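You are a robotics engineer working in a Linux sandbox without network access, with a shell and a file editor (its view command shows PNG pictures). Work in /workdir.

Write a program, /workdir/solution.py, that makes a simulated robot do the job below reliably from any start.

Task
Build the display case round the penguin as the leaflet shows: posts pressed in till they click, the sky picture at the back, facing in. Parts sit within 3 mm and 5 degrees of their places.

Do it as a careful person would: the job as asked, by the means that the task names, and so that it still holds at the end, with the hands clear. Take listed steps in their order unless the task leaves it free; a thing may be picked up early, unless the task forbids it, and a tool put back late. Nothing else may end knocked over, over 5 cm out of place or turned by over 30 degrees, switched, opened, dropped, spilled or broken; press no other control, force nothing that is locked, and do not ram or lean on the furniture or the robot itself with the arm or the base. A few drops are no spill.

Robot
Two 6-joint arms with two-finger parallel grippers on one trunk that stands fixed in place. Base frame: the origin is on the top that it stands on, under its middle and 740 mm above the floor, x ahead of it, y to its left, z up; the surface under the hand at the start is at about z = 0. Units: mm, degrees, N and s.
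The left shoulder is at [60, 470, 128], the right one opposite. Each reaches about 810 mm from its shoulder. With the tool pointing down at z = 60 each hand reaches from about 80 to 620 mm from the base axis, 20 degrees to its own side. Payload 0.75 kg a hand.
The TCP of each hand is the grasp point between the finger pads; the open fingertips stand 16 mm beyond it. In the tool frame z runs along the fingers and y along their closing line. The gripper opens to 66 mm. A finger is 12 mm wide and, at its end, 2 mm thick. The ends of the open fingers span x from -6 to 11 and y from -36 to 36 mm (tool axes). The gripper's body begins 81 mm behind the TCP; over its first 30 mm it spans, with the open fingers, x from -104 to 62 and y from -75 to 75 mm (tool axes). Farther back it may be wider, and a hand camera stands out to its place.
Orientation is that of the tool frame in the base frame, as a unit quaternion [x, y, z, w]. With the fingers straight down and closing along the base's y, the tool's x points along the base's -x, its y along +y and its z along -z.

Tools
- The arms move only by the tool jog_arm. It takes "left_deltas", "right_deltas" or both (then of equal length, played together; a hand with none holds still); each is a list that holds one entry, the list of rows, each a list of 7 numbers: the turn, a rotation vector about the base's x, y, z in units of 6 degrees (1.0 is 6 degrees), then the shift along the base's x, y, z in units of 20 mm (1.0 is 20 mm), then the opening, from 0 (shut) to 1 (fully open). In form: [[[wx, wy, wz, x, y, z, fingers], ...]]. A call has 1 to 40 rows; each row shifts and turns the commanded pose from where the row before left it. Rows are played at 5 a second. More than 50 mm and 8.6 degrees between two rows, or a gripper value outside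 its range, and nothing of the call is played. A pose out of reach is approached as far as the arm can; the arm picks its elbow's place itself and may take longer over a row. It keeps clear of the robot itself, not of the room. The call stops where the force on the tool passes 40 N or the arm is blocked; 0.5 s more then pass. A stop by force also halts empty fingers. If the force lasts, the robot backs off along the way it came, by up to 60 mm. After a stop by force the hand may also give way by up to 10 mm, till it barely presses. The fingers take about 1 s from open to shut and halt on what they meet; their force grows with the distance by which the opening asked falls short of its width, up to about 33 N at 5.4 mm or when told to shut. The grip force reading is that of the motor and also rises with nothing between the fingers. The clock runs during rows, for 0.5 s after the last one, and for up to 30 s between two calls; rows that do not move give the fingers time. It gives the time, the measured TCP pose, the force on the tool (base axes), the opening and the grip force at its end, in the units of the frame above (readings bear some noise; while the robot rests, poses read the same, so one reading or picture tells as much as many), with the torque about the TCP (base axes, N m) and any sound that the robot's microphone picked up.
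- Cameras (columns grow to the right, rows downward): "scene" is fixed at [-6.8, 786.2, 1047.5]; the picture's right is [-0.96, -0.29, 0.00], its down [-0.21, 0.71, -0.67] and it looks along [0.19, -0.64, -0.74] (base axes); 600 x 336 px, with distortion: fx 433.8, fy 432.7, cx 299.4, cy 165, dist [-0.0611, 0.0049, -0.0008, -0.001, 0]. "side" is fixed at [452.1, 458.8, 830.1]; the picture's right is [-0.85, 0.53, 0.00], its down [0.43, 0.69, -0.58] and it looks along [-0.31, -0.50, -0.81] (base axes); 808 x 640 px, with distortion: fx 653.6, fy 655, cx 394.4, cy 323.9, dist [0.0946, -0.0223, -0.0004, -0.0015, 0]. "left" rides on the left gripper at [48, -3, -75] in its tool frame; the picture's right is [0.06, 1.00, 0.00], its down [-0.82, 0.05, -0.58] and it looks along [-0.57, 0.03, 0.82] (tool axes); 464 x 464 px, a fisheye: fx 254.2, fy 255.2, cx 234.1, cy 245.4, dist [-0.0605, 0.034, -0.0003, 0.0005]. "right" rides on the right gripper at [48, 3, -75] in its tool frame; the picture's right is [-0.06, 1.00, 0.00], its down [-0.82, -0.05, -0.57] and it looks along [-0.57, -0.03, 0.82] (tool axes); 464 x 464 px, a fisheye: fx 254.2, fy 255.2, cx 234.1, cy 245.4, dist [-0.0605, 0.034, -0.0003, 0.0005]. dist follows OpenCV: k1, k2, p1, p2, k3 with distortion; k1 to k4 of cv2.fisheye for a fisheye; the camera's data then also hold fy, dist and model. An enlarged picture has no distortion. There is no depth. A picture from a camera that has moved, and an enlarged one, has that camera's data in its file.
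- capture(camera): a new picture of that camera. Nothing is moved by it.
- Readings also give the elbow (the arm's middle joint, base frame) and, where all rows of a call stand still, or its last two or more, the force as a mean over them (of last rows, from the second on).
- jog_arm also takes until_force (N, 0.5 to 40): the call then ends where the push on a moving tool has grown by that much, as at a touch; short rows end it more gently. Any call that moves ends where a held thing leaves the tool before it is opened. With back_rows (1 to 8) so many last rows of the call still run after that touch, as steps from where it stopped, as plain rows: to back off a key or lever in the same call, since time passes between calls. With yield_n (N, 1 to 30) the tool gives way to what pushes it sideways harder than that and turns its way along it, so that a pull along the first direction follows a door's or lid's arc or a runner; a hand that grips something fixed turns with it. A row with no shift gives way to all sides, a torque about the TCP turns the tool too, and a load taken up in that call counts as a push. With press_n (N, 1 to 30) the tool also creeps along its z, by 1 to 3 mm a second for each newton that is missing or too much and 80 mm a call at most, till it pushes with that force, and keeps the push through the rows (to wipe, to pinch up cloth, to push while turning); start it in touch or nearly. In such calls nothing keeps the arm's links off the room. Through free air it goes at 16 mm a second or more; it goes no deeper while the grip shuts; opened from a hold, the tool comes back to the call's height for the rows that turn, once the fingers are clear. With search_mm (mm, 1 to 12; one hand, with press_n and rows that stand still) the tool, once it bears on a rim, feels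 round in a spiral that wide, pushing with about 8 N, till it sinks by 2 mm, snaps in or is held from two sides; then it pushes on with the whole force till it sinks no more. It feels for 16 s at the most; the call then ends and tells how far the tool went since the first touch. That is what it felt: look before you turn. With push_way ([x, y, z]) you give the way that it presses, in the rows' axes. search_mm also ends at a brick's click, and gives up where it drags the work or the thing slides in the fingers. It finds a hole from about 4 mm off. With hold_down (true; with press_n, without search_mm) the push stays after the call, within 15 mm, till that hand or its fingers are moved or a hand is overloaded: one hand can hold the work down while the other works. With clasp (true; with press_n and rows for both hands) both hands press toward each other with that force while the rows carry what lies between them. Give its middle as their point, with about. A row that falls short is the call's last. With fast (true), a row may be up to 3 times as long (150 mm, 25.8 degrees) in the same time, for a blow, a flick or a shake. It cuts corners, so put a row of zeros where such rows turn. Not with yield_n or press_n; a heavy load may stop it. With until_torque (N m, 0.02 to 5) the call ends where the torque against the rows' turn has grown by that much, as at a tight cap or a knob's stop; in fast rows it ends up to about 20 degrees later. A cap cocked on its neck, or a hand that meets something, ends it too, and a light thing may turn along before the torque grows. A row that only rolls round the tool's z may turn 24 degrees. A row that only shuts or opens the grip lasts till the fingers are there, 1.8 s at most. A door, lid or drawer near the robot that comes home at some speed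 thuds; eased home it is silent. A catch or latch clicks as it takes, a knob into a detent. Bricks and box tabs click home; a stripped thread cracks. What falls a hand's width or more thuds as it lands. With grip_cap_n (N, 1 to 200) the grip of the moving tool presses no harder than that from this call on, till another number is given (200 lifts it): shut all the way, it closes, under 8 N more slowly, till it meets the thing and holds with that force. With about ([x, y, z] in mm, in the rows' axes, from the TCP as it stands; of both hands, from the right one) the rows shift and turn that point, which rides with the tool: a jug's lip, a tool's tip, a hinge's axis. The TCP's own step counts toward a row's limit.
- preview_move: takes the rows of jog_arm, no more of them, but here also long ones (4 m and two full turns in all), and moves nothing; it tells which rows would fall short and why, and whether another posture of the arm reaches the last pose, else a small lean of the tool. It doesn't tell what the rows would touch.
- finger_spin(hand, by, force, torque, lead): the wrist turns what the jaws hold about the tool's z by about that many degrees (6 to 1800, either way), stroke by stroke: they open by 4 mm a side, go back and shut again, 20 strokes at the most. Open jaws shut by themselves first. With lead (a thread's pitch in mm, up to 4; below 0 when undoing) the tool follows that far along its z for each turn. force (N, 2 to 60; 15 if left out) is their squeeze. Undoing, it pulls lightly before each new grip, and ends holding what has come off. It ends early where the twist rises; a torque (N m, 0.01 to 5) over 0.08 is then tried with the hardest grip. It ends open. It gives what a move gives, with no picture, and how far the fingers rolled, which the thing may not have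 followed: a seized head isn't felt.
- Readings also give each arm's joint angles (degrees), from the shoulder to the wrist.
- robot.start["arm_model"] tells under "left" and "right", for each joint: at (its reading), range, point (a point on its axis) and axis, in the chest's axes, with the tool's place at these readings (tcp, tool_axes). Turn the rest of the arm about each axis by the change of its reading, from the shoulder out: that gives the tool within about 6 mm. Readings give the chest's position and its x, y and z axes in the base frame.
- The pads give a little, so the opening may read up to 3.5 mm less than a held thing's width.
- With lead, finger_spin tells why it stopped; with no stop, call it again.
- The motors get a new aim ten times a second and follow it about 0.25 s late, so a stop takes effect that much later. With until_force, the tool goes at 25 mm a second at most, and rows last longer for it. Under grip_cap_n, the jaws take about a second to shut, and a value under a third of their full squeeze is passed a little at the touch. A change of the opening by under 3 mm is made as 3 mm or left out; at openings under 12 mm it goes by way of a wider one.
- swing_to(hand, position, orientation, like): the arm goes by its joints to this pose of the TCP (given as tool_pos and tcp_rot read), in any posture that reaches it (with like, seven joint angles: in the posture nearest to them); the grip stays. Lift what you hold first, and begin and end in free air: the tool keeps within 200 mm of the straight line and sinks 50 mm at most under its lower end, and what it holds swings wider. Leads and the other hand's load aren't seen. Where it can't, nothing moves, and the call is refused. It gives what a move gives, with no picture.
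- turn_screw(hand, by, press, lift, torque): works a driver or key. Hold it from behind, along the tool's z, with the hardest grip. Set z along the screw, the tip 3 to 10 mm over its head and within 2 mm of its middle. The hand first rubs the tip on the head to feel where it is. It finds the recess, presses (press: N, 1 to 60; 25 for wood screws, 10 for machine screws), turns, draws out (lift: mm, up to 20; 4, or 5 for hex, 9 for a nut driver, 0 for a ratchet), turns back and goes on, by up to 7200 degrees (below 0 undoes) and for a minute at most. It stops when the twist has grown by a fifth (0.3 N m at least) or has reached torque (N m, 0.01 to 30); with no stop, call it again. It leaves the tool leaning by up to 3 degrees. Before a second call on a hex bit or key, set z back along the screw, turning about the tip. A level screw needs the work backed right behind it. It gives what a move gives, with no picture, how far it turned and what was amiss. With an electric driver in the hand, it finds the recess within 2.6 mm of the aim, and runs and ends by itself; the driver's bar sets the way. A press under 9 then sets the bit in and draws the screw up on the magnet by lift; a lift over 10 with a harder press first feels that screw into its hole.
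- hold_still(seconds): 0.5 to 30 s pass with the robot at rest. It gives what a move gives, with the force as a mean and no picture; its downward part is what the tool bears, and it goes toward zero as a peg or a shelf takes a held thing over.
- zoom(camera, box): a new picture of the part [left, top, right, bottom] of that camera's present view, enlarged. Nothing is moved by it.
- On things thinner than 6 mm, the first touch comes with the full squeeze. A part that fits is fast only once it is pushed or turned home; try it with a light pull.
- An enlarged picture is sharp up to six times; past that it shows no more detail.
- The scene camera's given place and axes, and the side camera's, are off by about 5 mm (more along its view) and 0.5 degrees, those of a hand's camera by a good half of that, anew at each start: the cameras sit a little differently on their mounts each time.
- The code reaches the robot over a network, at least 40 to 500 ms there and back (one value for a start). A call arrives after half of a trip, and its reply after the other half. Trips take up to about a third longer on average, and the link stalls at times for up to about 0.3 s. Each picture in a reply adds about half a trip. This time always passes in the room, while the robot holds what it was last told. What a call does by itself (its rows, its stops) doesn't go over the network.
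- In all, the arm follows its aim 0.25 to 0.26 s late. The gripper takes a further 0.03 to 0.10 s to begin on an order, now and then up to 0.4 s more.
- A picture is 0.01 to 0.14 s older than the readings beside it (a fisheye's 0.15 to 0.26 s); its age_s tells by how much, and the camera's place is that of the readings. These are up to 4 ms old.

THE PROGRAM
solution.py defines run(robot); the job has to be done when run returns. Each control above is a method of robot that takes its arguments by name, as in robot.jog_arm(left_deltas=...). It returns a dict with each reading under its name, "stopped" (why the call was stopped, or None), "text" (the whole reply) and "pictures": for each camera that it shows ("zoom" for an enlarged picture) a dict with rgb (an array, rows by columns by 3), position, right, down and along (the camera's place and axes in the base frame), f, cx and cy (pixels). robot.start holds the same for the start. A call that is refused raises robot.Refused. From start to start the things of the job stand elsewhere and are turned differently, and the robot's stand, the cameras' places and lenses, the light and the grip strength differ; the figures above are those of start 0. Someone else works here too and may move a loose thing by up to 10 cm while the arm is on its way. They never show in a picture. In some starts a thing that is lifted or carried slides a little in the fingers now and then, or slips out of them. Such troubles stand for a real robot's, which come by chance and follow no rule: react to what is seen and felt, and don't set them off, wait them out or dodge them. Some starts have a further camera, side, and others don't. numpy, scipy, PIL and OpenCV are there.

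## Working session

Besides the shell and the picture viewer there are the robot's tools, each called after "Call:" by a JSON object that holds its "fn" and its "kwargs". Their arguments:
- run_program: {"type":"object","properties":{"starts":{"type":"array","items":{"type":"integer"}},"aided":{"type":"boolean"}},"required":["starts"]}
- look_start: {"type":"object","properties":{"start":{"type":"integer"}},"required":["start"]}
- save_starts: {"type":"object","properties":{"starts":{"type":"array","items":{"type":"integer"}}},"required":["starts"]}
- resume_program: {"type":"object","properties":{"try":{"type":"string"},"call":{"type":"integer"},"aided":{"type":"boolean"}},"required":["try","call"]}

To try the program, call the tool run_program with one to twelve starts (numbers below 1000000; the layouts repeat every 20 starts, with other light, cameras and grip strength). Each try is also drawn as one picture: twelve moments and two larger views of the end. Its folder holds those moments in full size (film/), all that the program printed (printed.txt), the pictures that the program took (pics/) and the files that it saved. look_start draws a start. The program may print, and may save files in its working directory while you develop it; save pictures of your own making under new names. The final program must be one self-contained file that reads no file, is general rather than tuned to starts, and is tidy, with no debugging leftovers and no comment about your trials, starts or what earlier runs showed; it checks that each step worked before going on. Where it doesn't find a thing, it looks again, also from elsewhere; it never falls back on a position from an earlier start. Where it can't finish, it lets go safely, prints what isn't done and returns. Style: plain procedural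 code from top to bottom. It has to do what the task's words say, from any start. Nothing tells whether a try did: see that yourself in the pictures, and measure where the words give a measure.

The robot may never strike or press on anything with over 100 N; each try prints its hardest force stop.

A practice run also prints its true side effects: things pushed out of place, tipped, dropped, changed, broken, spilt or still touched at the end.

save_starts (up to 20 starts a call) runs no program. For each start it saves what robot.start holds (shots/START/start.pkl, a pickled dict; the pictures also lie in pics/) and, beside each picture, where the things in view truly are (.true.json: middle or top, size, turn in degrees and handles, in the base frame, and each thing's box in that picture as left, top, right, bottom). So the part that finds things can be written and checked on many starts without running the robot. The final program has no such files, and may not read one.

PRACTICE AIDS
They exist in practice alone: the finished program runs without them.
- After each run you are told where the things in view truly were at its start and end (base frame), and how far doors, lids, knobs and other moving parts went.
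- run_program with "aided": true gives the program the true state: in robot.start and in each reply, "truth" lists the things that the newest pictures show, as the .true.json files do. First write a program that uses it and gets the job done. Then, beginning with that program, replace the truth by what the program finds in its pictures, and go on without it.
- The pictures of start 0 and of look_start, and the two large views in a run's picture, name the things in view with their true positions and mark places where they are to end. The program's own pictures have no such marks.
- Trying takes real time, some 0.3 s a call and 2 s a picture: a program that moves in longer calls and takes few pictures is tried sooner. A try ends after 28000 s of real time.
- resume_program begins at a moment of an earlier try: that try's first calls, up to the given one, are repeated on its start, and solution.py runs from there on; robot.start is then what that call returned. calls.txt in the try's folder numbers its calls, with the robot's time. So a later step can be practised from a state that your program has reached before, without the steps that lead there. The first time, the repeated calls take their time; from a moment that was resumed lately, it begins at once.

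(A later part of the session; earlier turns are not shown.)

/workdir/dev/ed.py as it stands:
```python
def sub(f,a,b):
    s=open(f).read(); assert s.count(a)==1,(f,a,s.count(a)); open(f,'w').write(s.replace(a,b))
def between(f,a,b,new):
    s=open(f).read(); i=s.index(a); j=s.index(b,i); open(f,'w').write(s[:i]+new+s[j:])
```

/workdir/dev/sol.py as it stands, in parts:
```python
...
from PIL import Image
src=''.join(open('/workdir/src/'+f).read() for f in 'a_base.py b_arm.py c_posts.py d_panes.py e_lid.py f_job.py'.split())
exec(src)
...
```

```bash
cd /workdir; sed -n 420,1000p solution.py
```

```text
def finger_model(width):
    """The outline of the finger ends in the tool's frame."""
    pieces = []
    for side in (1, -1):
        mirror = np.array([1, side, 1])
        for start, end, outward in FINGER:
            pieces.append(edge((np.array(start) + [0, width / 2, 0]) * mirror,
                               (np.array(end) + [0, width / 2, 0]) * mirror, outward * mirror, 3))
    edges = np.concatenate(pieces)
    return lambda eye, reach: [("dark", edges)]


# ---------------------------------------------------------------- the arms
# A hand's true pose in the board's frame is its joint readings, corrected by what its camera
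# last saw, run through the arm's model. Moves place the held part, or the TCP of an empty hand.
# A hand's origin is the pose that its part was taken from, and None while it is empty.

JOINTS = [0, 1, 3, 4, 5, 6]
DOWN = (0, 0, -1)
EMPTY = 0.7
FRICTION = np.radians([0.17, 0.75, 0.4, 0.2, 0.25, 0.18])
STIFFNESS = 1000 * np.array([100, 190, 300, 50, 100, 15])


def forward(hand, angles):
    """The tool's pose at these joint angles, and how it moves with each of them."""
    chain, axes, points = np.eye(4), [], []
    for axis, point, turn in zip(hand.axes, hand.points, angles - hand.zero):
        axes.append(chain[:3, :3] @ axis)
        points.append(apply(chain, point))
        chain = chain @ frame(point, axis * turn) @ shift(*-point)
    tool = chain @ hand.tool
    return tool, np.c_[axes, np.cross(axes, tool[:3, 3] - points)].T


def backward(hand, pose):
    """The joint angles, near the present ones, that put the tool at this pose."""
    angles = hand.angles.copy()
    for _ in range(40):
        tool, jacobian = forward(hand, angles)
        step = np.linalg.solve(jacobian, gap(pose, tool))
        angles += step * min(1, 0.3 / (np.abs(step).max() + 1e-12))
        if np.abs(step).max() < 1e-6:
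            return angles
    raise Trouble(f"a place is out of the {hand.name} hand's reach")


def read_pose(reply, name):
    pose = shift(*reply[name + "_tool_pos"])
    pose[:3, :3] = Rotation.from_quat(reply[name + "_tcp_rot"]).as_matrix()
    return pose


def listen(hand, reply):
    hand.kit.clicked |= "snap" in str(reply.get("heard"))


def take_readings(hand, reply):
    hand.angles = np.radians(reply[hand.name + "_joint angles"])[JOINTS]
    hand.angles = backward(hand, read_pose(reply, hand.name))
    hand.width = reply[hand.name + "_gripper_width"]
    hand.force = np.array(reply[hand.name + "_wrist_force"])
    listen(hand, reply)


def make_hand(robot, name, kit):
    start = robot.start
    model, chest = start["arm_model"][name], np.array(start["chest position"])
    tool = shift(*(model["tcp"] + chest))
    tool[:3, :3] = Rotation.from_matrix(np.transpose(model["tool_axes"])).as_matrix()
    axes = np.array(model["axis"])[JOINTS]
    hand = SimpleNamespace(
        robot=robot, name=name, side=1 if name == "left" else -1, kit=kit,
        tool=tool, zero=np.radians(model["at"])[JOINTS],
        axes=axes / np.linalg.norm(axes, axis=1)[:, None], points=np.array(model["point"])[JOINTS] + chest,
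        mount=inverse(read_pose(start, name)) @ make_view(start["pictures"][name]).given,
        shoulder=np.array(model["point"][1]) + chest, board=shift(300), error=np.zeros(6), sag=np.zeros(6),
        opening=1.0, held=np.eye(4), origin=None)
    take_readings(hand, start)
    hand.command = hand.angles.copy()
    return hand


def tool_of(hand):
    return inverse(hand.board) @ forward(hand, hand.angles + hand.error)[0]


def pose_of(hand):
    return tool_of(hand) @ hand.held


def angles_for(hand, pose):
    return backward(hand, hand.board @ pose @ inverse(hand.held)) - hand.error


def stretch(hand, tool):
    """How far the wrist is from the shoulder with the tool at this pose."""
    return np.linalg.norm(apply(hand.board @ tool, (0, 0, -200)) - hand.shoulder)


def within_reach(hand, pose):
    """The pose, swung about the TCP as far as the arm's length demands."""
    tool = pose @ inverse(hand.held)
    axis = np.cross(hand.shoulder - apply(hand.board, tool[:3, 3]), DOWN)
    swings = [frame(tool[:3, 3], angle * axis / np.linalg.norm(axis)) @ shift(*-tool[:3, 3])
              for angle in np.radians(range(0, 46, 3))]
    return min(swings, key=lambda swing: max(stretch(hand, swing @ tool), 570)) @ pose


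def play(hand, rows):
    """Plays rows of (turn in radians, shift in mm); tells whether nothing stopped them."""
    rows = [[*map(float, np.degrees(row[:3]) / 6), *map(float, row[3:] / 20), hand.opening] for row in rows]
    reply = hand.robot.jog_arm(**{hand.name + "_deltas": [rows]})
    take_readings(hand, reply)
    if reply["stopped"]:
        take_readings(hand, hand.robot.hold_still(seconds=1))
        hand.command = hand.angles + hand.sag
    if hand.origin is not None and hand.width < EMPTY:
        release(hand, 40)
        raise Trouble(f"a part has slipped out of the {hand.name} hand")
    return not reply["stopped"]


def drive(hand, command, speed=60, rest=0):
    """Takes the motors' aim to these joint angles along a straight line; tells whether it got there."""
    way = gap(forward(hand, command)[0], forward(hand, hand.command)[0])
    span = max(np.linalg.norm(way[3:]), 250 * np.linalg.norm(way[:3]))
    count = max(2, int(np.ceil(5 * span / speed)))
    shares = np.ones(count) if count < 5 else np.r_[0.4, 0.8, np.ones(count - 3), 0.7, 0.4, 0.2]
    rows = [way * share / shares.sum() for share in shares] + [np.zeros(6)] * rest
    hand.command = command
    return all(play(hand, rows[first:first + 40]) for first in range(0, len(rows), 40))


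def move(hand, goal, speed=150):
    """Goes through free air in one stroke, allowing for the joints' sag and friction."""
    angles = angles_for(hand, goal)
    push = np.clip(2 * (angles - hand.angles), -FRICTION, FRICTION)
    if not drive(hand, angles + hand.sag + push, speed, rest=1):
        raise Trouble(f"the {hand.name} hand was stopped on its way")
    lag = hand.command - hand.angles
    hand.sag = np.clip(hand.sag + np.clip(lag - hand.sag - push, -FRICTION / 2, FRICTION / 2),
                       lag - FRICTION, lag + FRICTION)


def nudge(hand, by, turn=(0, 0, 0), point=(0, 0, 0)):
    """Shifts the motors' aim and turns it about a point of the held part.

    The shoulder has much friction, so its aim jumps most of that when it has to turn back.
    """
    aimed = inverse(hand.board) @ forward(hand, hand.command + hand.error)[0] @ hand.held
    place = apply(aimed, point)
    command = angles_for(hand, frame(place + by, turn) @ shift(*-place) @ aimed)
    wish = command[1] - hand.command[1]
    if abs(wish) > 0.001:
        slack = np.sign(wish) * (command - hand.angles - hand.sag)[1]
        command[1] += np.sign(wish) * max(0, 0.85 * FRICTION[1] - slack)
    drive(hand, command)
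    if hand.force[2] < 3.5:
        lag = hand.command - hand.angles
        hand.sag = np.clip(hand.sag, lag - FRICTION, lag + FRICTION)


def miss_of(hand, goal, point=(0, 0, 0)):
    """The turn still worth making and the shift that a point of the part lacks to its goal."""
    miss = gap(goal @ shift(*point), pose_of(hand) @ shift(*point))
    return miss[:3] - np.clip(miss[:3], -0.004, 0.004), miss[3:]


def glide(hand, goal, way, stride=2.5, point=(0, 0, 0), limit=6):
    """Creeps along a way to the goal, steering all the while; tells whether it got there.

    Joints that keep turning one way follow small corrections, while joints at rest stick.
    It gives up where the hand is borne up by more than limit newtons, or stays behind its aim.
    """
    way = np.array(way) / np.linalg.norm(way)
    ahead, load = 0, 0
    turn, miss = miss_of(hand, goal, point)
    while miss @ way > 0.6:
        before = miss @ way
        step = min(stride, max(1.2, 0.45 * before))
        aside = 0.5 * (miss - before * way)
        nudge(hand, step * way + aside * min(1, step / (np.linalg.norm(aside) + 1e-9)), 0.5 * turn, point)
        turn, miss = miss_of(hand, goal, point)
        ahead = max(0, ahead + step - (before - miss @ way))
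        load = 0.3 * load + 0.7 * hand.force[2]
        if load > limit or ahead > 25:
            return False
    return True


def bear_down(hand, angles, force, point=(0, 0, 0)):
    """Aims the soft joints so that, from these angles, a point of the part pushes straight down."""
    tool, jacobian = forward(hand, angles)
    push = np.array([0, 0, -force])
    lever = tool[:3, :3] @ apply(hand.held, point)
    drive(hand, angles + hand.sag + jacobian.T @ np.r_[np.cross(lever, push), push] / STIFFNESS)


def peck(hand, goal, point, tries):
    """Glides a point of the part down to its goal. While it lands on a rim, it eases off and
    aims at the next of the tries, which are sideways shifts. Tells whether it got there."""
    for x, y in tries:
        if glide(hand, goal @ shift(x, y), DOWN, 1.6, point, 5):
            return True
        bear_down(hand, hand.angles, 0)
        nudge(hand, (0, 0, 4))
    return False


def grip(hand, width, rows):
    hand.opening = width / 66
    play(hand, [np.zeros(6)] * rows)


def clasp(hand, hold, width):
    """Shuts the fingers on a part of this width; tells whether they hold it. hold is the tool's
    pose in the part's frame."""
    grip(hand, 0, 4)
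    if not max(EMPTY, width - 3.5) < hand.width < width + 1.5:
        grip(hand, width + 24, 4)
        return False
    hand.held, hand.origin = inverse(hold), tool_of(hand) @ inverse(hold)
    return True


def release(hand, width):
    hand.held, hand.origin = np.eye(4), None
    grip(hand, width, 4)


def snapshot(hand):
    reply = hand.robot.capture(camera=hand.name)
    listen(hand, reply)
    view = make_view(reply["pictures"][hand.name])
    view.pose = tool_of(hand) @ hand.mount
    return view


def close_up(hand, view, points):
    """An enlarged picture of these points, taken from where view was."""
    pixels = pixels_of(view, points)
    size = np.array(view.image.shape[1::-1])
    half = min(max(np.ptp(pixels, axis=0).max() / 2 + 8, size.min() / 12), size.min() / 2 - 1)
    middle = np.clip((pixels.min(0) + pixels.max(0)) / 2, half, size - half)
    box = [int(round(side)) for side in (*(middle - half), *(middle + half))]
    enlarged = make_view(hand.robot.zoom(camera=hand.name, box=box)["pictures"]["zoom"])
    enlarged.pose = view.pose @ inverse(view.given) @ enlarged.given
    return enlarged


def sight_board(hand, spans):
    """A view that shows the board, and the board's fit in it. The board is sought as far afield as
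    each of the spans in turn, and the hand rises and draws back after each picture that fails."""
    for span in spans:
        view = snapshot(hand)
        board = find_board(view, hand.kit.case, span)
        if board is not None:
            return view, board
        move(hand, shift(z=25) @ pose_of(hand), 60)
        move(hand, shift(*-40 * view.pose[:2, 2]) @ pose_of(hand), 60)
    raise Trouble(f"the {hand.name} hand's camera does not see the board")


def look(hand, *details):
    """Takes a picture, and a close-up of each set of points, and learns from the board in them
    where the hand truly is. Gives the views."""
    wide, board = sight_board(hand, (0, 108, 108))
    views, eye = [wide, *(close_up(hand, wide, points) for points in details)], wide.pose[:3, 3]
    if details:
        board = fit(board.pose, views, board_model(hand.kit.case), eye, (1, 1, 1, 3, 3, 3), (2, 1.5))
    for view in views:
        view.pose = inverse(board.pose) @ view.pose
    moved = (eye - wide.pose[:3, 3])[:2]
    if np.linalg.norm(moved) > 40:
        for each in hand.kit.hands:
            each.board = each.board @ shift(*moved)
    hand.error = backward(hand, hand.board @ wide.pose @ inverse(hand.mount)) - hand.angles
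    return views


def calibrate(hand):
    """Finds how the camera sits beside the fingers and where the board lies."""
    move(hand, aim((0, 160 * hand.side, 240), 0, 0))
    for _ in range(5):
        view = snapshot(hand)
        view.pose = hand.mount
        fingers = fit(np.eye(4), [view], finger_model(hand.width), np.zeros(3), (0.3, 0.3, 0.3, 4, 4, 4),
                      (8, 8, 6, 4, 3, 2, 1.5))
        if fingers.edge_share >= 0.75:
            break
        move(hand, shift(-15, 25 * hand.side, 10) @ pose_of(hand))
    else:
        raise Trouble(f"the {hand.name} hand's camera does not make out its fingers")
    hand.mount = inverse(fingers.pose) @ hand.mount
    view, board = sight_board(hand, (108, 108, 156, 156))
    camera = inverse(board.pose) @ view.pose
    x, y, _ = (hand.board @ view.pose)[:3, 3] - camera[:3, 3]
    hand.board = shift(x, y)
    hand.error = backward(hand, hand.board @ camera @ inverse(hand.mount)) - hand.angles


def park(hand):
    """Rises and goes to the hand's own side. From there an empty hand overlooks the case."""
    spot = np.array([0, 230 * hand.side, 275])
    rise = spot[2] - tool_of(hand)[2, 3]
    if rise > 0:
        move(hand, within_reach(hand, shift(z=rise) @ pose_of(hand)), 80)
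    if hand.origin is None:
        grip(hand, 66, 1)
        move(hand, aim(spot, -90 * hand.side, 10))
    else:
        move(hand, shift(*spot - tool_of(hand)[:3, 3]) @ pose_of(hand))


# ---------------------------------------------------------------- the plinth

def watch(hand, place, heading):
    """Sends an empty hand to look down at a place on the case from its own side."""
    move(hand, shift(*apply(hand.kit.case, place)) @ spin(z=-heading * hand.side) @ aim((-135, 0, 85), 0, 38))


def case_model(kit, posts, screens=()):
    """The plinth and the upper parts of these posts, but for what the case itself and the screens hide."""
    def model(eye, reach):
        edges = np.concatenate([np.zeros((0, 3, 3))] + [outline(box, eye, 4, 0.5) for box in posts])
        parts = [("walnut", plinth_edges(eye)), ("any", edges[(edges[:, 0, 2] > 80) & (edges[:, 0, 2] < 139)])]
        return [(kind, edges[~hidden(edges[:, 0] + edges[:, 2], eye, [PENGUIN, *kit.posts, *screens])])
                for kind, edges in parts if len(edges)]

    return model


def fit_plinth(kit, guess, views, farthest):
    """Fits the plinth's outline, which is sought up to farthest mm from guess."""
    reaches = [reach for reach in (14, 10, 6, 4, 2.5, 1.5) if reach <= farthest]
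    return fit(guess, views, case_model(kit, []), guess[:3, 3], (0.01, 0.01, 5, 5, 5, 0.01), reaches)


def case_guess(view, case, model):
    """The pose, up to about 110 mm from this one, at which the case's outline has most contrast."""
    image = np.log(smooth(view) + 20)
    steps = np.arange(-18.0, 19, 4)
    shifts = np.stack(np.meshgrid(steps, steps, [0]), -1).reshape(-1, 3)
    guesses = []
    for x, y, yaw in product(range(-100, 101, 40), range(-100, 101, 40), range(-36, 37, 3)):
        pose = shift(x, y) @ case @ spin(z=yaw)
        scores = 0
        for kind, edges in model(apply(inverse(pose), view.pose[:3, 3]), 0):
            sides = (apply(pose, edges[:, 0] + way * edges[:, 2]) + shifts[:, None] for way in (-2.5, 2.5))
            inner, outer = (sample(image, pixels_of(view, points)) for points in sides)
            contrast = 2 * (outer - inner)[..., 2] if kind == "walnut" else 1.2 * np.linalg.norm(outer - inner, axis=2)
            scores = scores + np.tanh(contrast).mean(1)
        guesses.append((shift(*shifts[scores.argmax()]) @ pose, scores.max() - 0.001 * np.hypot(x, y)))
    return max(guesses, key=lambda guess: guess[1])[0]


def find_case(hand):
    """Seeks the case, which stands loose, all round its last place; tells whether it is seen."""
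    kit = hand.kit
    view = look(hand)[0]
    result = fit_plinth(kit, case_guess(view, kit.case, case_model(kit, kit.posts)), [view], 10)
    if result.edges < 15 or result.edge_share < 0.55:
        return False
    kit.case = result.pose
    return True


def see_case(hand, *points):
    """Follows small shifts of the plinth. Gives a close-up of it and of the points."""
    kit = hand.kit
    corners = apply(kit.case, [(x, y, z) for x in (-70, 70) for y in (-70, 70) for z in (9, 70)])
    view = look(hand, [*corners, *points])[1]
    result = fit_plinth(kit, kit.case, [view], 14)
    if result.edges < 15 or result.edge_share < 0.55:
        raise Trouble("the plinth is not to be seen")
    kit.case = result.pose
    return view


# ---------------------------------------------------------------- the posts
# A post's frame has its origin in the middle of its foot.

POST = (-8, -8, 0, 8, 8, 124)
POST_HOLD = aim((0, 0, 95), -90, 42) @ shift(z=-10)
POST_LEAN = spin(x=-4.5, y=-4.5)
POST_SHAFT = [(x, y, z) for x in (-5.5, 5.5) for y in (-5.5, 5.5) for z in range(40, 66, 2)]


def post_model(eye, reach):
    """The lower part of a post: its outline and, if one faces the eye, a groove."""
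    body = outline(POST, eye, 4, 0.5)
    bearing = np.degrees(np.arctan2(eye[1], eye[0]))
    facing = 90 * round(bearing / 90)
    groove = np.concatenate([edge((8, 2.2 * side, 16), (8, 2.2 * side, 72), (0, side, 0), 8) for side in (1, -1)])
    model = [("any", body[body[:, 0, 2] < 72])]
    return model + [("dark", groove @ spin(z=facing)[:3, :3].T)] * int(abs(bearing - facing) < 15)


def see_held_post(hand, other):
    """Finds, from both hands' cameras, how the post sits in the fingers; tells whether it could."""
    ends = [(0, 0, -25), (0, 0, 75)]
    views = [see_case(other, *apply(pose_of(hand), ends)), look(hand, apply(pose_of(hand), ends))[1]]
    hand.kit.case = fit_plinth(hand.kit, hand.kit.case, views, 6).pose
    tool = tool_of(hand)
    gripped = tool @ inverse(POST_HOLD)
    marked = [(view, likeness(view, apply(pose_of(hand), POST_SHAFT))) for view in views]
    guess, clearness = find_slid(gripped, tool, post_model, marked, (-3, -1.5, 0, 1.5, 3))
    result = fit(guess, views, post_model, apply(guess, (0, 0, 90)), (1.5, 0.5, 0.4, 0.4, 1.5, 1.5), (3, 2, 1.2, 0.8))
    if clearness < 0.4 or result.edge_share < 0.65:
        return False
    hand.held = inverse(tool) @ result.pose
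    return True


def post_guess(views, others):
    """The likeliest place of a post that stands apart from the others, which are boxes and show its colour."""
    feet = np.stack(np.meshgrid(np.arange(-120, 161, 3), np.arange(-110, 331, 3), (9, 17, 25, 31)), -1).reshape(-1, 3)
    shafts = (np.reshape(others, (-1, 1, 2, 3)).mean(2) + POST_SHAFT - (0, 0, 40)).reshape(-1, 3)
    probes = [(0, aside, z, weight) for z in range(8, 121, 14)
              for aside, weight in ((-5, 1 / 18), (5, 1 / 18), (-15, -0.7 / 18), (15, -0.7 / 18))]
    scores = np.zeros((len(views), len(feet)))
    for view, score in zip(views, scores):
        metal = blot(likeness(view, shafts), view, others)
        toward = (view.pose[:3, 3] - feet) * (1, 1, 0)
        toward /= np.linalg.norm(toward, axis=1)[:, None]
        across = np.cross(toward, DOWN)
        for near, aside, z, weight in (*probes, (16, 0, 0, -0.15), (-18, 0, 124, -0.15)):
            score += weight * sample(metal, pixels_of(view, feet + near * toward + aside * across + (0, 0, z)))
    return shift(*feet[np.argmax(scores.min(0) + scores.mean(0))])


def find_post(hand, holes):
    """The pose of a post that stands in one of these holes or wherever it has dropped to.
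    If none is seen, the first hole is the place to feel for it."""
    def model(eye, reach):
        return [("any", outline(POST, eye, 4, 0.5))]

    kit = hand.kit
    feet = [(*place, 9) for place in RACKED_POSTS if place in kit.racked]
    feet += [apply(kit.case, (x + 8, y + 8, 17)) for x, y, *_ in kit.posts]
    spots = [aim((0, 230, 275), -90, 10), aim((-90, 200, 260), -30, 10)]
    views, close_ups = [], []
    for spot in spots:
        move(hand, spot)
        views += look(hand)
    guess = post_guess(views, [np.tile(foot, 2) + POST for foot in feet])
    for hole in holes:
        if np.linalg.norm(gap(hole, guess)[3:5]) < 8:
            return hole
    for spot in reversed(spots):
        move(hand, spot)
        close_ups.append(look(hand, apply(guess, [(0, 0, -20), (0, 0, 150)]))[1])
    results = [fit(guess @ spin(z=yaw), close_ups, model, guess[:3, 3], (0.01, 0.01, 8, 3, 3, 3), (8, 6, 4, 3, 2, 1.2))
               for yaw in range(0, 90, 15)]
    result = max(results, key=lambda each: each.edge_share)
    if result.edge_share < 0.8:
        return holes[0]
    return result.pose @ spin(z=-90 * round((yaw_of(result.pose) - 25) / 90))


def take_post(hand, post):
    for _ in range(3):
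        move(hand, post @ shift(0, 30, 80) @ POST_HOLD)
        look(hand)
        grip(hand, 40, 1)
        move(hand, post @ shift(0, 20, 24) @ POST_HOLD, 80)
        look(hand)
        glide(hand, post @ POST_HOLD, post[:3, :3] @ (0, -20, -24), 6)
        grip(hand, 14, 4)
        if clasp(hand, POST_HOLD, 16):
            move(hand, shift(z=35) @ post, 40)
            move(hand, shift(z=161 - post[2, 3]) @ post)
            return
    raise Trouble("a post cannot be gripped")


def enter_socket(hand, socket):
    """Dips the low corner of a leaning post into the socket and slides it, barely pressing, into
    the socket's corner, where the foot drops in; tells whether it did."""
    above = socket @ shift(1.3, -0.9, 0) @ POST_LEAN
    if np.linalg.norm(miss_of(hand, above)[1][:2]) > 5:
        return False
    glide(hand, above, DOWN, 3, limit=5)
    for _ in range(12):
        turn, miss = miss_of(hand, socket @ shift(-0.3, 0.7, 0) @ POST_LEAN)
        if miss[2] > 3:
            return glide(hand, socket @ shift(0.3, 0.2, -7) @ POST_LEAN, DOWN, 1.6, limit=9)
        nudge(hand, (*0.6 * miss[:2], np.clip(0.3 * (hand.force[2] - 5.5), -1, 0.6)), 0.3 * turn)
    return False


def press_post(hand, socket):
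    """Sets an entered post upright and presses it down till it clicks or slides in the fingers."""
    for _ in range(8):
        turn, miss = miss_of(hand, socket)
        if np.abs(turn).max() < 0.008:
            break
        nudge(hand, (*0.6 * miss[:2], -1.0 if miss[2] < 11 else 0), 0.6 * turn)
    for force in range(6, 37, 3):
        upright = shift(z=-miss_of(hand, socket)[1][2]) @ socket
        bear_down(hand, angles_for(hand, upright), force)
        if hand.kit.clicked or miss_of(hand, socket)[1][2] > 17 or hand.force[2] > 32:
            break
    bear_down(hand, hand.angles, 0)


def set_post(hand, other, socket):
    """Puts the held post in a socket, presses it till it clicks and lets go."""
    kit = hand.kit
    kit.clicked = False
    move(hand, kit.case @ shift(socket[0, 3], max(socket[1, 3], 0), 161))
    see_case(other)
    look(hand)
    for _ in range(4):
        move(hand, kit.case @ socket @ shift(z=42) @ POST_LEAN, 100)
        if not see_held_post(hand, other):
            move(other, shift(z=15) @ pose_of(other))
            continue
        glide(hand, kit.case @ socket @ shift(1.3, -0.9, 15) @ POST_LEAN, DOWN, 5)
        if see_held_post(hand, other) and enter_socket(hand, kit.case @ socket):
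            press_post(hand, kit.case @ socket)
        if kit.clicked:
            break
    else:
        raise Trouble("a post does not click into its socket")
    release(hand, 40)
    move(hand, shift(0, 20, 90) @ pose_of(hand), 80)


def fit_post(left, right, place, socket):
    """Takes a post from its place in the rack, or from where an earlier go has left it, to its socket."""
    kit, (x, y, _) = left.kit, socket[:3, 3]
    watch(right, (x, y, 120), 105 if x > 0 and y > 0 else 62)
    if place in kit.racked:
        kit.racked.remove(place)
        kit.clicked = False
        take_post(left, shift(*place, 9))
    elif left.origin is None:
        if kit.clicked:
            return
        take_post(left, find_post(left, [shift(*place, 9), kit.case @ socket @ shift(z=-7)]))
    set_post(left, right, socket)


# ---------------------------------------------------------------- the panes
# A pane's frame has its origin in the middle of its lower edge, x along that edge and z up.
# A slot is the pose of a pane that is just entering its grooves.

SLOTS = {"back": shift(52, 0, 141) @ spin(z=90), "right": shift(0, -52, 141),
         "left": shift(0, 52, 141), "front": shift(-52, 0, 141) @ spin(z=90)}
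WATCHED_FROM = {"back": 42, "right": 65, "left": 65, "front": 128}
PANE = (-48, -1.5, 0, 48, 1.5, 109)
CASE = (-68, -68, 9, 68, 68, 145)
FAR, NEAR = (48, 0, 0), (-48, 0, 0)
PANE_LEAN = spin(y=4)
AROUND_SLOT = [(x, 0, z) for x in (-64, 64) for z in (-25, 50)]


def sunniness(view, pane):
    """How clearly a pane of this pose shows the yellow sun in the blue sky that belong on its +y face."""
    ring = np.array([(np.cos(angle), 0, np.sin(angle)) for angle in np.arange(12) * np.pi / 6])
    sun, sky = (np.median(blueness(sample(view.image, pixels_of(view, apply(pane, ring * radius + (-25, 0, 88))))))
                for radius in (4, 16))
    return sky - sun if sky > 0.1 else 0


def find_sky(hand):
    """The place in the rack of the pane that shows the sky picture toward the front."""
    for spot in ((-110, -240, 240), (-140, -230, 215), (-70, -260, 235)):
        move(hand, aim(spot, 5, 20))
        view = look(hand)[0]
        scores = [sunniness(view, racked_pane(hand, place)) for place in RACKED_PANES]
        if max(scores) > 0.25:
            return RACKED_PANES[int(np.argmax(scores))]
    raise Trouble("the sky picture is not to be seen")


def racked_pane(hand, place):
    return shift(*place, 13) @ spin(z=-90 * hand.side)
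```

```bash
cd /workdir; sed -n 1000,1556p solution.py
```

```text
def pane_hold(tilt):
    """The deepest hold at this tilt that keeps the fingers off the post under them."""
    return aim((0, 0, 55 + 0.9 * tilt), 0, tilt)


def plan_pane(hands, place, slot):
    """The hand and the hold that take a pane to its slot without stretching an arm too far."""
    plans = []
    for hand in hands:
        poses = shift(z=35) @ racked_pane(hand, place), hand.kit.case @ slot @ shift(z=12) @ PANE_LEAN
        for tilt in range(39, 55, 3):
            farthest = max(stretch(hand, pose @ pane_hold(tilt)) for pose in poses)
            plans.append((max(farthest, 550) + 0.5 * tilt, hand, pane_hold(tilt)))
    return min(plans, key=lambda plan: plan[0])[1:]


def take_pane(hand, place, hold):
    pane = racked_pane(hand, place)
    for _ in range(3):
        for height in (130, 85):
            move(hand, pane @ shift(-70 if hand.name == "left" else -35, 0, height) @ pane_hold(39))
            look(hand)
        grip(hand, 30, 1)
        move(hand, pane @ shift(-15, 0, 40) @ hold, 80)
        glide(hand, pane @ hold, pane[:3, :3] @ (15, 0, -40), 6)
        grip(hand, 8, 3)
        if clasp(hand, hold, 3):
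            hand.kit.racked.discard(place)
            return
    raise Trouble("a pane is not in its rack")


def lift_pane(hand):
    move(hand, shift(z=35) @ hand.origin, 40)
    move(hand, shift(0, 75 if hand.name == "left" else 0, 165) @ hand.origin)


def follow_posts(kit, views, near, count, screens, reaches):
    """Finds where the case stands from the plinth and the posts nearest to a place on top of it.
    screens are boxes that may hide them."""
    posts = sorted(SET_POSTS, key=lambda box: np.linalg.norm(np.add(box[:2], 8) - near[:2]))[:count]
    model, spread = case_model(kit, posts, screens), (0.01, 0.01, 1, 2, 2, 0.01)
    results = [fit(guess, views, model, apply(guess, near), spread, reaches)
               for guess in (kit.case, fit_plinth(kit, kit.case, views, 3 * reaches[0]).pose)]
    result = max(results, key=lambda each: each.edges)
    if result.edge_share < 0.57:
        raise Trouble("the posts are not to be seen")
    kit.case = result.pose


def pane_model(placing, kind):
    """The outline of a pane that has this pose in the case's frame, but for what the fingers hide."""
    def model(eye, reach):
        edges = outline(PANE, eye, 4, 0.3)
        x, _, z = edges[:, 0].T
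        edges = edges[z < np.where((abs(eye[1]) < 15) & (x < 0), 100, 70)]
        return [(kind, edges[~hidden(apply(placing, edges[:, 0]), apply(placing, eye), SET_POSTS, 1)])]

    return model


def see_held_pane(hand, other, slot, kind, before):
    """Finds, from both hands' cameras, where the posts stand and how the pane sits in the fingers;
    tells whether it could. before holds the other hand's views from before the pane came.

    The pads keep the pane flat, so it is sought in their plane. The holding hand sees it edge on
    and faintly, so its views only refine what the other hand finds.
    """
    kit = hand.kit
    own = look(hand, apply(kit.case @ slot, [(52, -14, -25), (52, 14, -25), (48, 0, 50)]))
    wide, close = look(other, apply(kit.case @ slot, AROUND_SLOT))
    tool = tool_of(hand)
    swing = np.degrees(np.arctan2(hand.held[0, 2], hand.held[2, 2]))
    pane = tool @ shift(hand.held[0, 3], 0, hand.held[2, 3]) @ spin(y=swing)
    follow_posts(kit, [wide, close], slot[:3, 3], 4, [], (5, 3, 2, 1.5, 1))
    corners = apply(inverse(kit.case) @ pane, [(x, 0, z) for x in (-48, 48) for z in (0, 109)])
    screen = (*corners.min(0) - 2.5, *corners.max(0) + 2.5)
    follow_posts(kit, [*own, wide, close], slot[:3, 3], 2, [screen], (1.5, 1))
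    model = pane_model(inverse(kit.case) @ pane, kind)
    change = np.min([change_of(wide, view) for view in before], axis=0)
    results = [fit(guess, [close], model, tool[:3, 3], (0.01, 1.5, 0.01, 1.5, 0.01, 1.5), (2, 1.5, 1))
               for guess in (pane, find_slid(pane, tool, model, [(wide, change)], [0])[0])]
    best = max(results, key=lambda each: each.edges)
    result = fit(best.pose, [*own, close], model, tool[:3, 3], (0.25, 1.5, 0.25, 1.5, 0.3, 1.5), (0.8, 0.6))
    if best.edge_share < 0.55:
        return False
    hand.held = inverse(tool) @ result.pose
    return True


def leaning(slot, corner, along, height):
    """The pose of a leaning pane that has one corner at this place in the slot."""
    return slot @ shift(along, 0, height) @ PANE_LEAN @ shift(*-np.array(corner))


def enter_slot(hand, slot):
    """Leads a leaning pane in by its far corner, then by its near one, and sets it upright;
    tells whether nothing stopped it."""
    tries = [(0, 0), (0, 0.8), (0, -0.8), (0, 1.6), (0, -1.6)]
    return (np.linalg.norm(miss_of(hand, leaning(slot, FAR, 47.4, 10), FAR)[1][:2]) < 3
            and peck(hand, leaning(slot, FAR, 47.4, -4), FAR, tries)
            and peck(hand, leaning(slot, NEAR, -47.6, -5), NEAR, tries)
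            and glide(hand, slot @ shift(z=-12) @ spin(y=1), DOWN, 2, limit=8))


def in_grooves(hand, slot):
    """Whether both lower corners of the held pane lie in the grooves."""
    corners = apply(inverse(slot) @ pose_of(hand), [FAR, NEAR])
    return (corners[:, 2] < -3).all() and (np.abs(corners - [FAR, NEAR])[:, :2] < 2.5).all()


def lower_pane(hand, slot):
    """Lowers an entered pane onto the plinth."""
    for _ in range(4):
        glide(hand, slot @ shift(z=-25), DOWN, 4)
        glide(hand, slot @ shift(z=-112), DOWN, 10)
        bear_down(hand, hand.angles, 0)
        if miss_of(hand, slot @ shift(z=-110))[1][2] > -8:
            return
    raise Trouble("a pane sticks in its grooves")


def set_pane(hand, other, slot, kind, before):
    """Slides the held pane down the grooves of a slot and lets go."""
    kit = hand.kit
    move(hand, kit.case @ slot @ shift(z=36) @ PANE_LEAN)
    look(hand)
    for height in (28, 40, 34, 46):
        move(hand, leaning(kit.case @ slot, FAR, 47.4, height), 60)
        if not see_held_pane(hand, other, slot, kind, before):
            continue
        glide(hand, leaning(kit.case @ slot, FAR, 47.4, 10), DOWN, 3, FAR)
        if (see_held_pane(hand, other, slot, kind, before) and enter_slot(hand, kit.case @ slot)
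                and see_held_pane(hand, other, slot, kind, before) and in_grooves(hand, kit.case @ slot)):
            break
        bear_down(hand, hand.angles, 0)
        move(hand, shift(z=25) @ pose_of(hand), 40)
    else:
        raise Trouble("a pane does not go into its grooves")
    try:
        lower_pane(hand, kit.case @ slot)
    except Trouble:
        if hand.origin is not None:
            raise
    release(hand, 20)
    away = shift(*(kit.case @ slot)[:3, :3] @ (-15, 0, 60))
    move(hand, away @ pose_of(hand), 80)
    grip(hand, 66, 1)
    move(hand, away @ pose_of(hand))


def pane_home(hand, slot):
    """Whether a pane's upper edge is seen level with the tops of the posts."""
    view = look(hand, apply(slot, AROUND_SLOT))[1]
    points = np.stack(np.meshgrid(np.linspace(-34, 34, 70), [0], np.linspace(-3, 3, 13), indexing="ij"), -1)
    colours = np.log(sample(smooth(view), pixels_of(view, apply(slot, points[:, 0]))) + 10)
    steps = np.linalg.norm(np.median(colours[:, 3:] - colours[:, :-3], axis=0), axis=1)
    return steps.max() > 0.09


def check_pane(hand, side):
    """Makes sure, from up to three places, that a pane is all the way down."""
    slot = SLOTS[side]
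    for height in (0, 30, 60):
        watch(hand, slot[:3, 3] + (0, 0, height), WATCHED_FROM[side])
        if pane_home(hand, hand.kit.case @ slot):
            return
    raise Trouble("a pane is not seen to be down")


def overlook(kit):
    """Four views of the board, from spots that are always the same."""
    views = []
    for x, heading in ((70, 100), (-80, 70)):
        for hand in kit.hands:
            move(hand, aim((x, 230 * hand.side, 275), -heading * hand.side, 25))
        views += [look(hand)[0] for hand in kit.hands]
    return views


def pane_guess(views, earlier, boxes):
    """The likeliest pose of an upright pane that is new in the views and not one of the boxes."""
    steps = np.arange(-330.0, 331, 3)
    feet = np.stack(np.meshgrid(steps, steps, [9]), -1)[:, :, 0]
    columns = 0
    for view, before in zip(views, earlier):
        change = blot(change_of(view, aligned(before, view)), view, boxes)
        for z, weight in ((-10, -3), *product(range(4, 105, 10), [1]), (118, -3)):
            columns = columns + weight * sample(change, pixels_of(view, feet + (0, 0, z)))
    guesses = []
    for yaw in range(0, 180, 3):
        turned = sample(columns, (apply(spin(z=yaw), feet)[..., :2] - steps[0]) / 3)
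        scores = cv2.blur(turned, (32, 1)) - 0.6 * cv2.blur(turned, (42, 1))
        guesses.append((spin(z=yaw) @ shift(*feet.reshape(-1, 3)[scores.argmax()]), scores.max()))
    return max(guesses, key=lambda guess: guess[1])[0]


def find_pane(kit, sky):
    """The pose of a pane that has dropped and stands free; None if none is seen."""
    def model(eye, reach):
        edges = outline(PANE, eye, 4, 0.3)
        behind = hidden(apply(guess, edges[:, 0]), apply(guess, eye), [case, POST_RACK, *RAILS])
        return [("any" if sky else "tinted", edges[~behind])]

    case = np.tile(kit.case[:3, 3], 2) + CASE
    gaps = [(x - 3, y - 50, 13, x + 3, y + 50, 124) for x, y in RACKED_PANES if (x, y) not in kit.racked]
    views = overlook(kit)
    guess = pane_guess(views, kit.overview, [case, *gaps])
    result = fit(guess, views, model, guess[:3, 3], (0.01, 0.01, 5, 5, 5, 5), (8, 6, 4, 2.5, 1.5))
    if result.edge_share < 0.55:
        return None
    pane, right = result.pose, kit.hands[1]
    if sky:
        sides = [apply(inverse(pane), view.pose[:3, 3])[1] for view in views]
        proper = sum(side * (sunniness(view, pane @ spin(z=180 * (side < 0))) - 0.1)
                     for side, view in zip(sides, views)) > 0
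    else:
        proper = apply(inverse(right.board @ pane), right.shoulder)[0] < 0
    return pane if proper else pane @ spin(z=180)


def carry_pane(hand, pane, goal):
    """Takes a standing pane from as steeply above as the arm reaches and brings it over the goal."""
    heading = 180 * (apply(inverse(hand.board @ pane), hand.shoulder)[0] > 0)
    holds = [aim((0, 0, 94), heading, tilt) for tilt in range(0, 31, 5)]
    hold = min(holds, key=lambda hold: max(stretch(hand, shift(z=45) @ pane @ hold), 570))
    for height in (110, 45):
        move(hand, within_reach(hand, shift(z=height) @ pane @ hold), 100)
        look(hand)
    grip(hand, 30, 2)
    glide(hand, pane @ hold, DOWN, 6)
    grip(hand, 8, 3)
    if not clasp(hand, hold, 3):
        raise Trouble("a dropped pane cannot be gripped")
    move(hand, shift(z=30) @ pane, 40)
    for pose in (shift(z=150) @ pane, shift(*goal[:2, 3], 160) @ spin(z=20 + heading), shift(z=150) @ goal):
        move(hand, within_reach(hand, pose))


def rack_pane(hand, pane, place):
    """Takes a pane that stands free back to its place in the rack. A touch on the rail beside the
    slot tells how low it hangs in the fingers."""
    goal = racked_pane(hand, place)
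    carry_pane(hand, pane, goal)
    for height in (110, 48):
        move(hand, leaning(goal, FAR, 48, height), 80)
        look(hand)
    glide(hand, leaning(goal, FAR, 48, 5) @ shift(y=6), DOWN, 2.5, FAR, 5)
    bear_down(hand, hand.angles, 0)
    hand.held = hand.held @ shift(z=miss_of(hand, leaning(goal, FAR, 48, 18), FAR)[1][2])
    nudge(hand, (0, 0, 10))
    if not peck(hand, leaning(goal, FAR, 48, 10), FAR, [(0, y) for y in (0, 0, 0.8, -0.8, 1.6, -1.6, 2.4, -2.4)]):
        raise Trouble("a dropped pane does not go back into its rack")
    glide(hand, goal, DOWN, 2, limit=5)
    bear_down(hand, hand.angles, 0)
    release(hand, 20)
    move(hand, shift(z=60) @ pose_of(hand), 80)
    move(hand, aim((*place, 230), 20, 0))
    park(hand)


def fit_pane(left, right, place, side):
    """Takes a pane to one side of the case. Gives the hand that watched."""
    slot, kit = SLOTS[side], left.kit
    holding = [each for each in kit.hands if each.origin is not None]
    if not holding and place not in kit.racked:
        stray = find_pane(kit, side == "back")
        if stray is not None:
            rack_pane(right, stray, place)
        if side == "back":
            find_sky(right)
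            park(right)
    hand, hold = plan_pane(holding or (kit.hands if side == "left" else [right]), place, slot)
    other = left if hand is right else right
    if hand is left and not holding:
        move(right, aim((60, -380, 260), 45, 10))
        take_pane(hand, place, hold)
        lift_pane(hand)
        move(hand, kit.case @ shift(-100, 120, 180) @ spin(z=-45))
        look(hand)
    if side == "right" and not holding:
        move(right, aim((0, -260, 260), 70, 30))
    watch(other, slot[:3, 3], WATCHED_FROM[side])
    before = [snapshot(other)]
    if hand.origin is None:
        take_pane(hand, place, hold)
        before.append(snapshot(other))
        lift_pane(hand)
    set_pane(hand, other, slot, "any" if side == "back" else "tinted", before)
    return other


# ---------------------------------------------------------------- the lid
# The lid's frame has its origin in the middle of its underside.

LID = (-65.8, -65.8, 0.2, 65.8, 65.8, 7.8)
KNOB = np.concatenate([edge((10.1, -1.5, 26), (10.1, 1.5, 26), (1, 0, 0), 3) @ spin(z=angle)[:3, :3]
                       for angle in range(0, 360, 18)])
LID_SEAT = shift(z=140.5)


def lid_model(eye, reach):
    return [("walnut", outline(LID, eye, 6, 0.3))]


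def lid_guesses(view, count):
    """The likeliest poses of the lid, a walnut square, lying on the board."""
    steps = np.arange(-450.0, 451, 3)
    grid = np.stack(np.meshgrid(steps, steps, [0], indexing="ij"), -1)[:, :, 0]
    image = smooth(view)
    guesses = []
    for yaw in range(-44, 45, 4):
        plane = shift(*view.pose[:2, 3], 17) @ spin(z=yaw)
        red, green, blue = np.moveaxis(sample(image, pixels_of(view, apply(plane, grid))), 2, 0)
        brown = np.clip((red - green) / (red + green + 20) / 0.06, 0, 1)
        scores = 2 * cv2.blur(brown, (40, 40))
        for axis, line in ((0, (42, 1)), (1, (1, 42))):
            for side in (1, -1):
                rise = np.tanh(3 * np.log((np.roll(blue, -2 * side, axis) + 20) / (blue + 20))) * brown
                scores += np.roll(cv2.blur(rise, line), -21 * side, axis)
        for _ in range(count):
            best = np.unravel_index(scores.argmax(), scores.shape)
            guesses.append((scores[best], plane @ shift(*grid[best][:2], -8)))
            scores[np.linalg.norm(grid - grid[best], axis=2) < 60] = 0
    chosen = []
    for _, pose in sorted(guesses, key=lambda guess: -guess[0]):
        if all(np.linalg.norm(gap(pose, other)[3:]) > 30 for other in chosen):
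            chosen.append(pose)
    return chosen[:count]


def shows_knob(view, lid):
    """Whether a brass knob is seen on a lid of this pose: by its colour or, if it glints, by its rim."""
    top, wood = (np.median(sample(view.image, pixels_of(view, apply(lid, KNOB[:, 0] * scale))), axis=0)
                 for scale in ((0.5, 0.5, 1), (4, 4, 0.3)))
    _, green, blue = np.log((top + 20) / (wood + 20))
    found = match(view, lid, "brass", KNOB, 1.5)
    return found is not None and (green - blue > 0.35 or np.isfinite(found[2]).sum() >= 16)


def fit_lid(guess, view):
    """The lid's pose if it lies at about guess, with its brass knob; else None.
    It lies level, unless it hangs over the board's edge."""
    def model(eye, reach):
        return [*lid_model(eye, reach), ("brass", KNOB)]

    results = []
    for spread in ((0.01, 0.01, 4, 8, 8, 0.01), (3, 3, 4, 8, 8, 2)):
        rough = fit(guess, [view], model, guess[:3, 3], spread, (12, 8, 5, 3))
        results.append(fit(rough.pose, [view], model, guess[:3, 3], (1, 1, 1, 2, 2, 1), (2, 1.5)))
    result = max(results, key=lambda each: each.edges)
    if result.edges < 50 or result.edge_share < 0.6 or not shows_knob(view, result.pose):
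        return None
    return result.pose @ spin(z=-90 * round((yaw_of(result.pose) - 5) / 90))


def see_top(hand, lid):
    """Looks at the top of the case from two sides. Follows the posts, and gives the lid's pose
    if it is near the one given; else None."""
    kit = hand.kit
    top = [(x, y, z) for x in (-68, 68) for y in (-68, 68) for z in (80, 175)]
    views = []
    for heading in sorted((48, 115), key=lambda each: -apply(spin(z=-each), tool_of(hand)[:3, 2])[0]):
        watch(hand, (0, 0, 185), heading)
        views += look(hand, apply(kit.case, top))
    height = (inverse(kit.case) @ lid)[2, 3]
    screens = [(-69, -69, height - 3, 69, 69, height + 11), (50, -48, 31, 54, 48, 141)]
    follow_posts(kit, views, LID_SEAT[:3, 3], 4, screens, (5, 3, 2, 1.5, 1))
    guesses = [shift(x, y) @ lid for x, y in product((0, -16, 16), repeat=2)]
    results = [fit(guess, views[1::2], lid_model, guess[:3, 3], (4, 4, 4, 6, 6, 6), (14, 10, 6, 3, 2, 1.2, 0.8))
               for guess in guesses]
    result = max(results, key=lambda each: each.edges)
    return result.pose if result.edge_share > 0.55 else None


def find_lid(hand, other):
    """The pose of the lid, on the board or, if it has dropped there, on the case."""
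    for x, y in ((-50, 255), (-50, 170), (-50, 340), (-130, 270), (30, 270)):
        move(hand, aim((x, y, 250), -90, 0))
        view = look(hand)[0]
        for guess in lid_guesses(view, 4):
            lid = fit_lid(guess, view)
            if lid is not None:
                return lid
    lid = see_top(other, hand.kit.case @ LID_SEAT)
    if lid is None:
        raise Trouble("the lid is not to be seen")
    watch(other, (0, 0, 185), 48)
    return lid


def plan_lid(hand, lid):
    """The hold that neither folds the arm too tightly at the knob nor stretches it too far over the case."""
    holds = [aim((0, 0, 21.5), -55, tilt) @ shift(-1, 0, -8) for tilt in (30, 24, 18, 12)]
    over_case = hand.kit.case @ LID_SEAT @ shift(z=55)
    return min(holds, key=lambda hold: max(stretch(hand, over_case @ hold), 565) - min(stretch(hand, lid @ hold), 170))


def reach_lid(hand, lid):
    """Closes in on the knob, looking on the way; tells whether the fingers hold it."""
    hold = plan_lid(hand, lid)
    move(hand, lid @ shift(-12, 16, 100) @ hold)
    grip(hand, 48, 1)
    lid = fit_lid(lid, look(hand)[0])
    if lid is None:
        return False
    move(hand, lid @ shift(-9, 12, 36) @ hold, 80)
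    lid = fit_lid(lid, snapshot(hand))
    if lid is None or not glide(hand, lid @ hold, lid[:3, :3] @ (9, -12, -36), 6):
        return False
    grip(hand, 20, 4)
    return clasp(hand, hold, 21)


def take_lid(hand, other):
    """Lifts the lid and brings it beside the case. The lid blinds the camera, and what was learnt
    with the arm folded at the knob holds only there, so the hand goes by its look from above."""
    for _ in range(4):
        lid = find_lid(hand, other)
        error, sag = hand.error, hand.sag
        if reach_lid(hand, lid):
            move(hand, shift(z=30) @ hand.origin, 40)
            hand.error, hand.sag = error, sag
            move(hand, shift(*hand.origin[:2, 3], 200) @ spin(z=yaw_of(hand.origin)))
            move(hand, hand.kit.case @ LID_SEAT @ shift(0, 150, 60))
            return
        move(hand, shift(z=60) @ pose_of(hand), 80)
    raise Trouble("the lid's knob cannot be gripped")


def see_held_lid(hand, other):
    lid = see_top(other, pose_of(hand))
    if lid is not None:
        hand.held = inverse(tool_of(hand)) @ lid
    return lid is not None


def set_lid(hand, other):
    """Lowers the held lid onto the pegs and lets go."""
    kit = hand.kit
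    move(hand, kit.case @ LID_SEAT @ shift(z=55))
    tries = [(0, 0), (0, 0), (0.7, 0.7), (-0.7, 0.7), (-0.7, -0.7), (0.7, -0.7)]
    for _ in range(4):
        move(hand, kit.case @ LID_SEAT @ shift(z=36), 60)
        if not see_held_lid(hand, other):
            continue
        glide(hand, kit.case @ LID_SEAT @ shift(z=17), DOWN, 3)
        if see_held_lid(hand, other) and peck(hand, kit.case @ LID_SEAT @ shift(z=2), (0, 0, 0), tries):
            break
    else:
        raise Trouble("the lid does not go onto the pegs")
    glide(hand, kit.case @ LID_SEAT @ shift(z=-3), DOWN, 1.6, limit=5)
    bear_down(hand, hand.angles, 0)
    release(hand, 40)
    move(hand, shift(-10, 15, 60) @ pose_of(hand), 80)


def fit_the_lid(left, right):
    park(left)
    watch(right, (0, 0, 185), 48)
    if left.origin is None:
        take_lid(left, right)
    set_lid(left, right)


def check_lid(left, right):
    """Makes sure that the lid lies flat on the posts; if it lies amiss, it is set again."""
    kit = left.kit
    if left.origin is not None:
        fit_the_lid(left, right)
    for _ in range(3):
        lid = see_top(right, kit.case @ LID_SEAT)
        if lid is None:
            continue
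        miss = gap(lid, kit.case @ LID_SEAT)
        if np.linalg.norm(miss[:3]) < np.radians(1.5) and np.linalg.norm(miss[3:]) < 2.5:
            return
        watch(right, (0, 0, 185), 48)
        if reach_lid(left, lid):
            move(left, shift(z=40) @ pose_of(left), 40)
            set_lid(left, right)
    raise Trouble("the lid is not seen to lie on the posts")


# ---------------------------------------------------------------- the job

def survey(kit):
    """Takes both hands aside and finds the case anew."""
    for hand in kit.hands:
        park(hand)
    for hand in kit.hands:
        if hand.origin is None and find_case(hand):
            break


def persist(kit, step, *arguments):
    """Does a step. If it goes wrong, the hands draw back, look again and take it up anew."""
    for _ in range(3):
        try:
            return step(*arguments)
        except Trouble:
            survey(kit)
    return step(*arguments)


def put_back(hand):
    """Returns the held part to where it was taken from."""
    for aside, height in ((75, 165), (0, 36)):
        move(hand, shift(0, aside * hand.side, height) @ hand.origin)
        with suppress(Trouble):
            look(hand)
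    peck(hand, shift(z=1) @ hand.origin, (0, 0, 0), [(0, 0), (1, 1), (-1, 1), (-1, -1), (1, -1)])
    bear_down(hand, hand.angles, 0)
    release(hand, hand.width + 20)


def build(kit, undone):
    """Builds the case, and strikes each part off the list once it is in place."""
    left, right = kit.hands
    calibrate(left)
    calibrate(right)
    sky = persist(kit, find_sky, right)
    clear = [place for place in RACKED_PANES if place != sky]
    survey(kit)
    for place, (x, y), post in zip(RACKED_POSTS, SOCKETS, SET_POSTS):
        persist(kit, fit_post, left, right, place, shift(x, y, 31))
        kit.posts.append(post)
        undone.pop(0)
    survey(kit)
    kit.overview = persist(kit, overlook, kit)
    for place, side in ((sky, "back"), (clear[2], "left"), (clear[0], "right"), (clear[1], "front")):
        watcher = persist(kit, fit_pane, left, right, place, side)
        persist(kit, check_pane, watcher, side)
        undone.pop(0)
    persist(kit, fit_the_lid, left, right)
    persist(kit, check_lid, left, right)
    undone.pop(0)


def run(robot):
    kit = SimpleNamespace(case=np.eye(4), racked={*RACKED_POSTS, *RACKED_PANES}, posts=[], clicked=False, overview=[])
    kit.hands = [make_hand(robot, name, kit) for name in ("left", "right")]
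    undone = ["back right post", "front right post", "front left post", "back left post",
              "sky pane", "left pane", "right pane", "front pane", "lid"]
    try:
        build(kit, undone)
        print("The display case is built.")
    except (Trouble, robot.Refused) as trouble:
        print(f"Stopped, since {trouble}. Not done: {', '.join(undone)}.")
    for hand in sorted(kit.hands, key=lambda each: each.origin is not None):
        with suppress(Trouble, robot.Refused):
            park(hand)
            if hand.origin is not None:
                put_back(hand)
                park(hand)
```

```bash
cd /workdir/src; PYTHONPATH=../dev python3 - <<'E'
from ed import *
sub('d_panes.py','''    """The pose of a pane that has dropped and stands free; None if none is seen."""''','''    """The pose of a pane that has dropped and stands free; None if none is seen. The sky pane's
    pose has the picture on its +y face, and a clear pane's has its +x end away from the right arm."""''')
sub('d_panes.py','''    """Takes a pane to one side of the case. Gives the hand that watched."""''','''    """Takes a pane to one side of the case; one that an earlier go has dropped is put back in the
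    rack first. Gives the hand that watched."""''')
sub('d_panes.py','''    """Four views of the board, from spots that are always the same."""''','''    """Four views of the board, from spots that are always the same, so that a dropped pane shows as a change."""''')
E
./mk final; cd ..; python3 -m py_compile solution.py && md5sum solution.py; mkdir -p src/old9; cp src/*.py src/old9/; cp solution.py src/old9/solution_final.py
```

```text
unused []
long lines []
415745037f42006d2ce72ee5c506d8b8  solution.py
```

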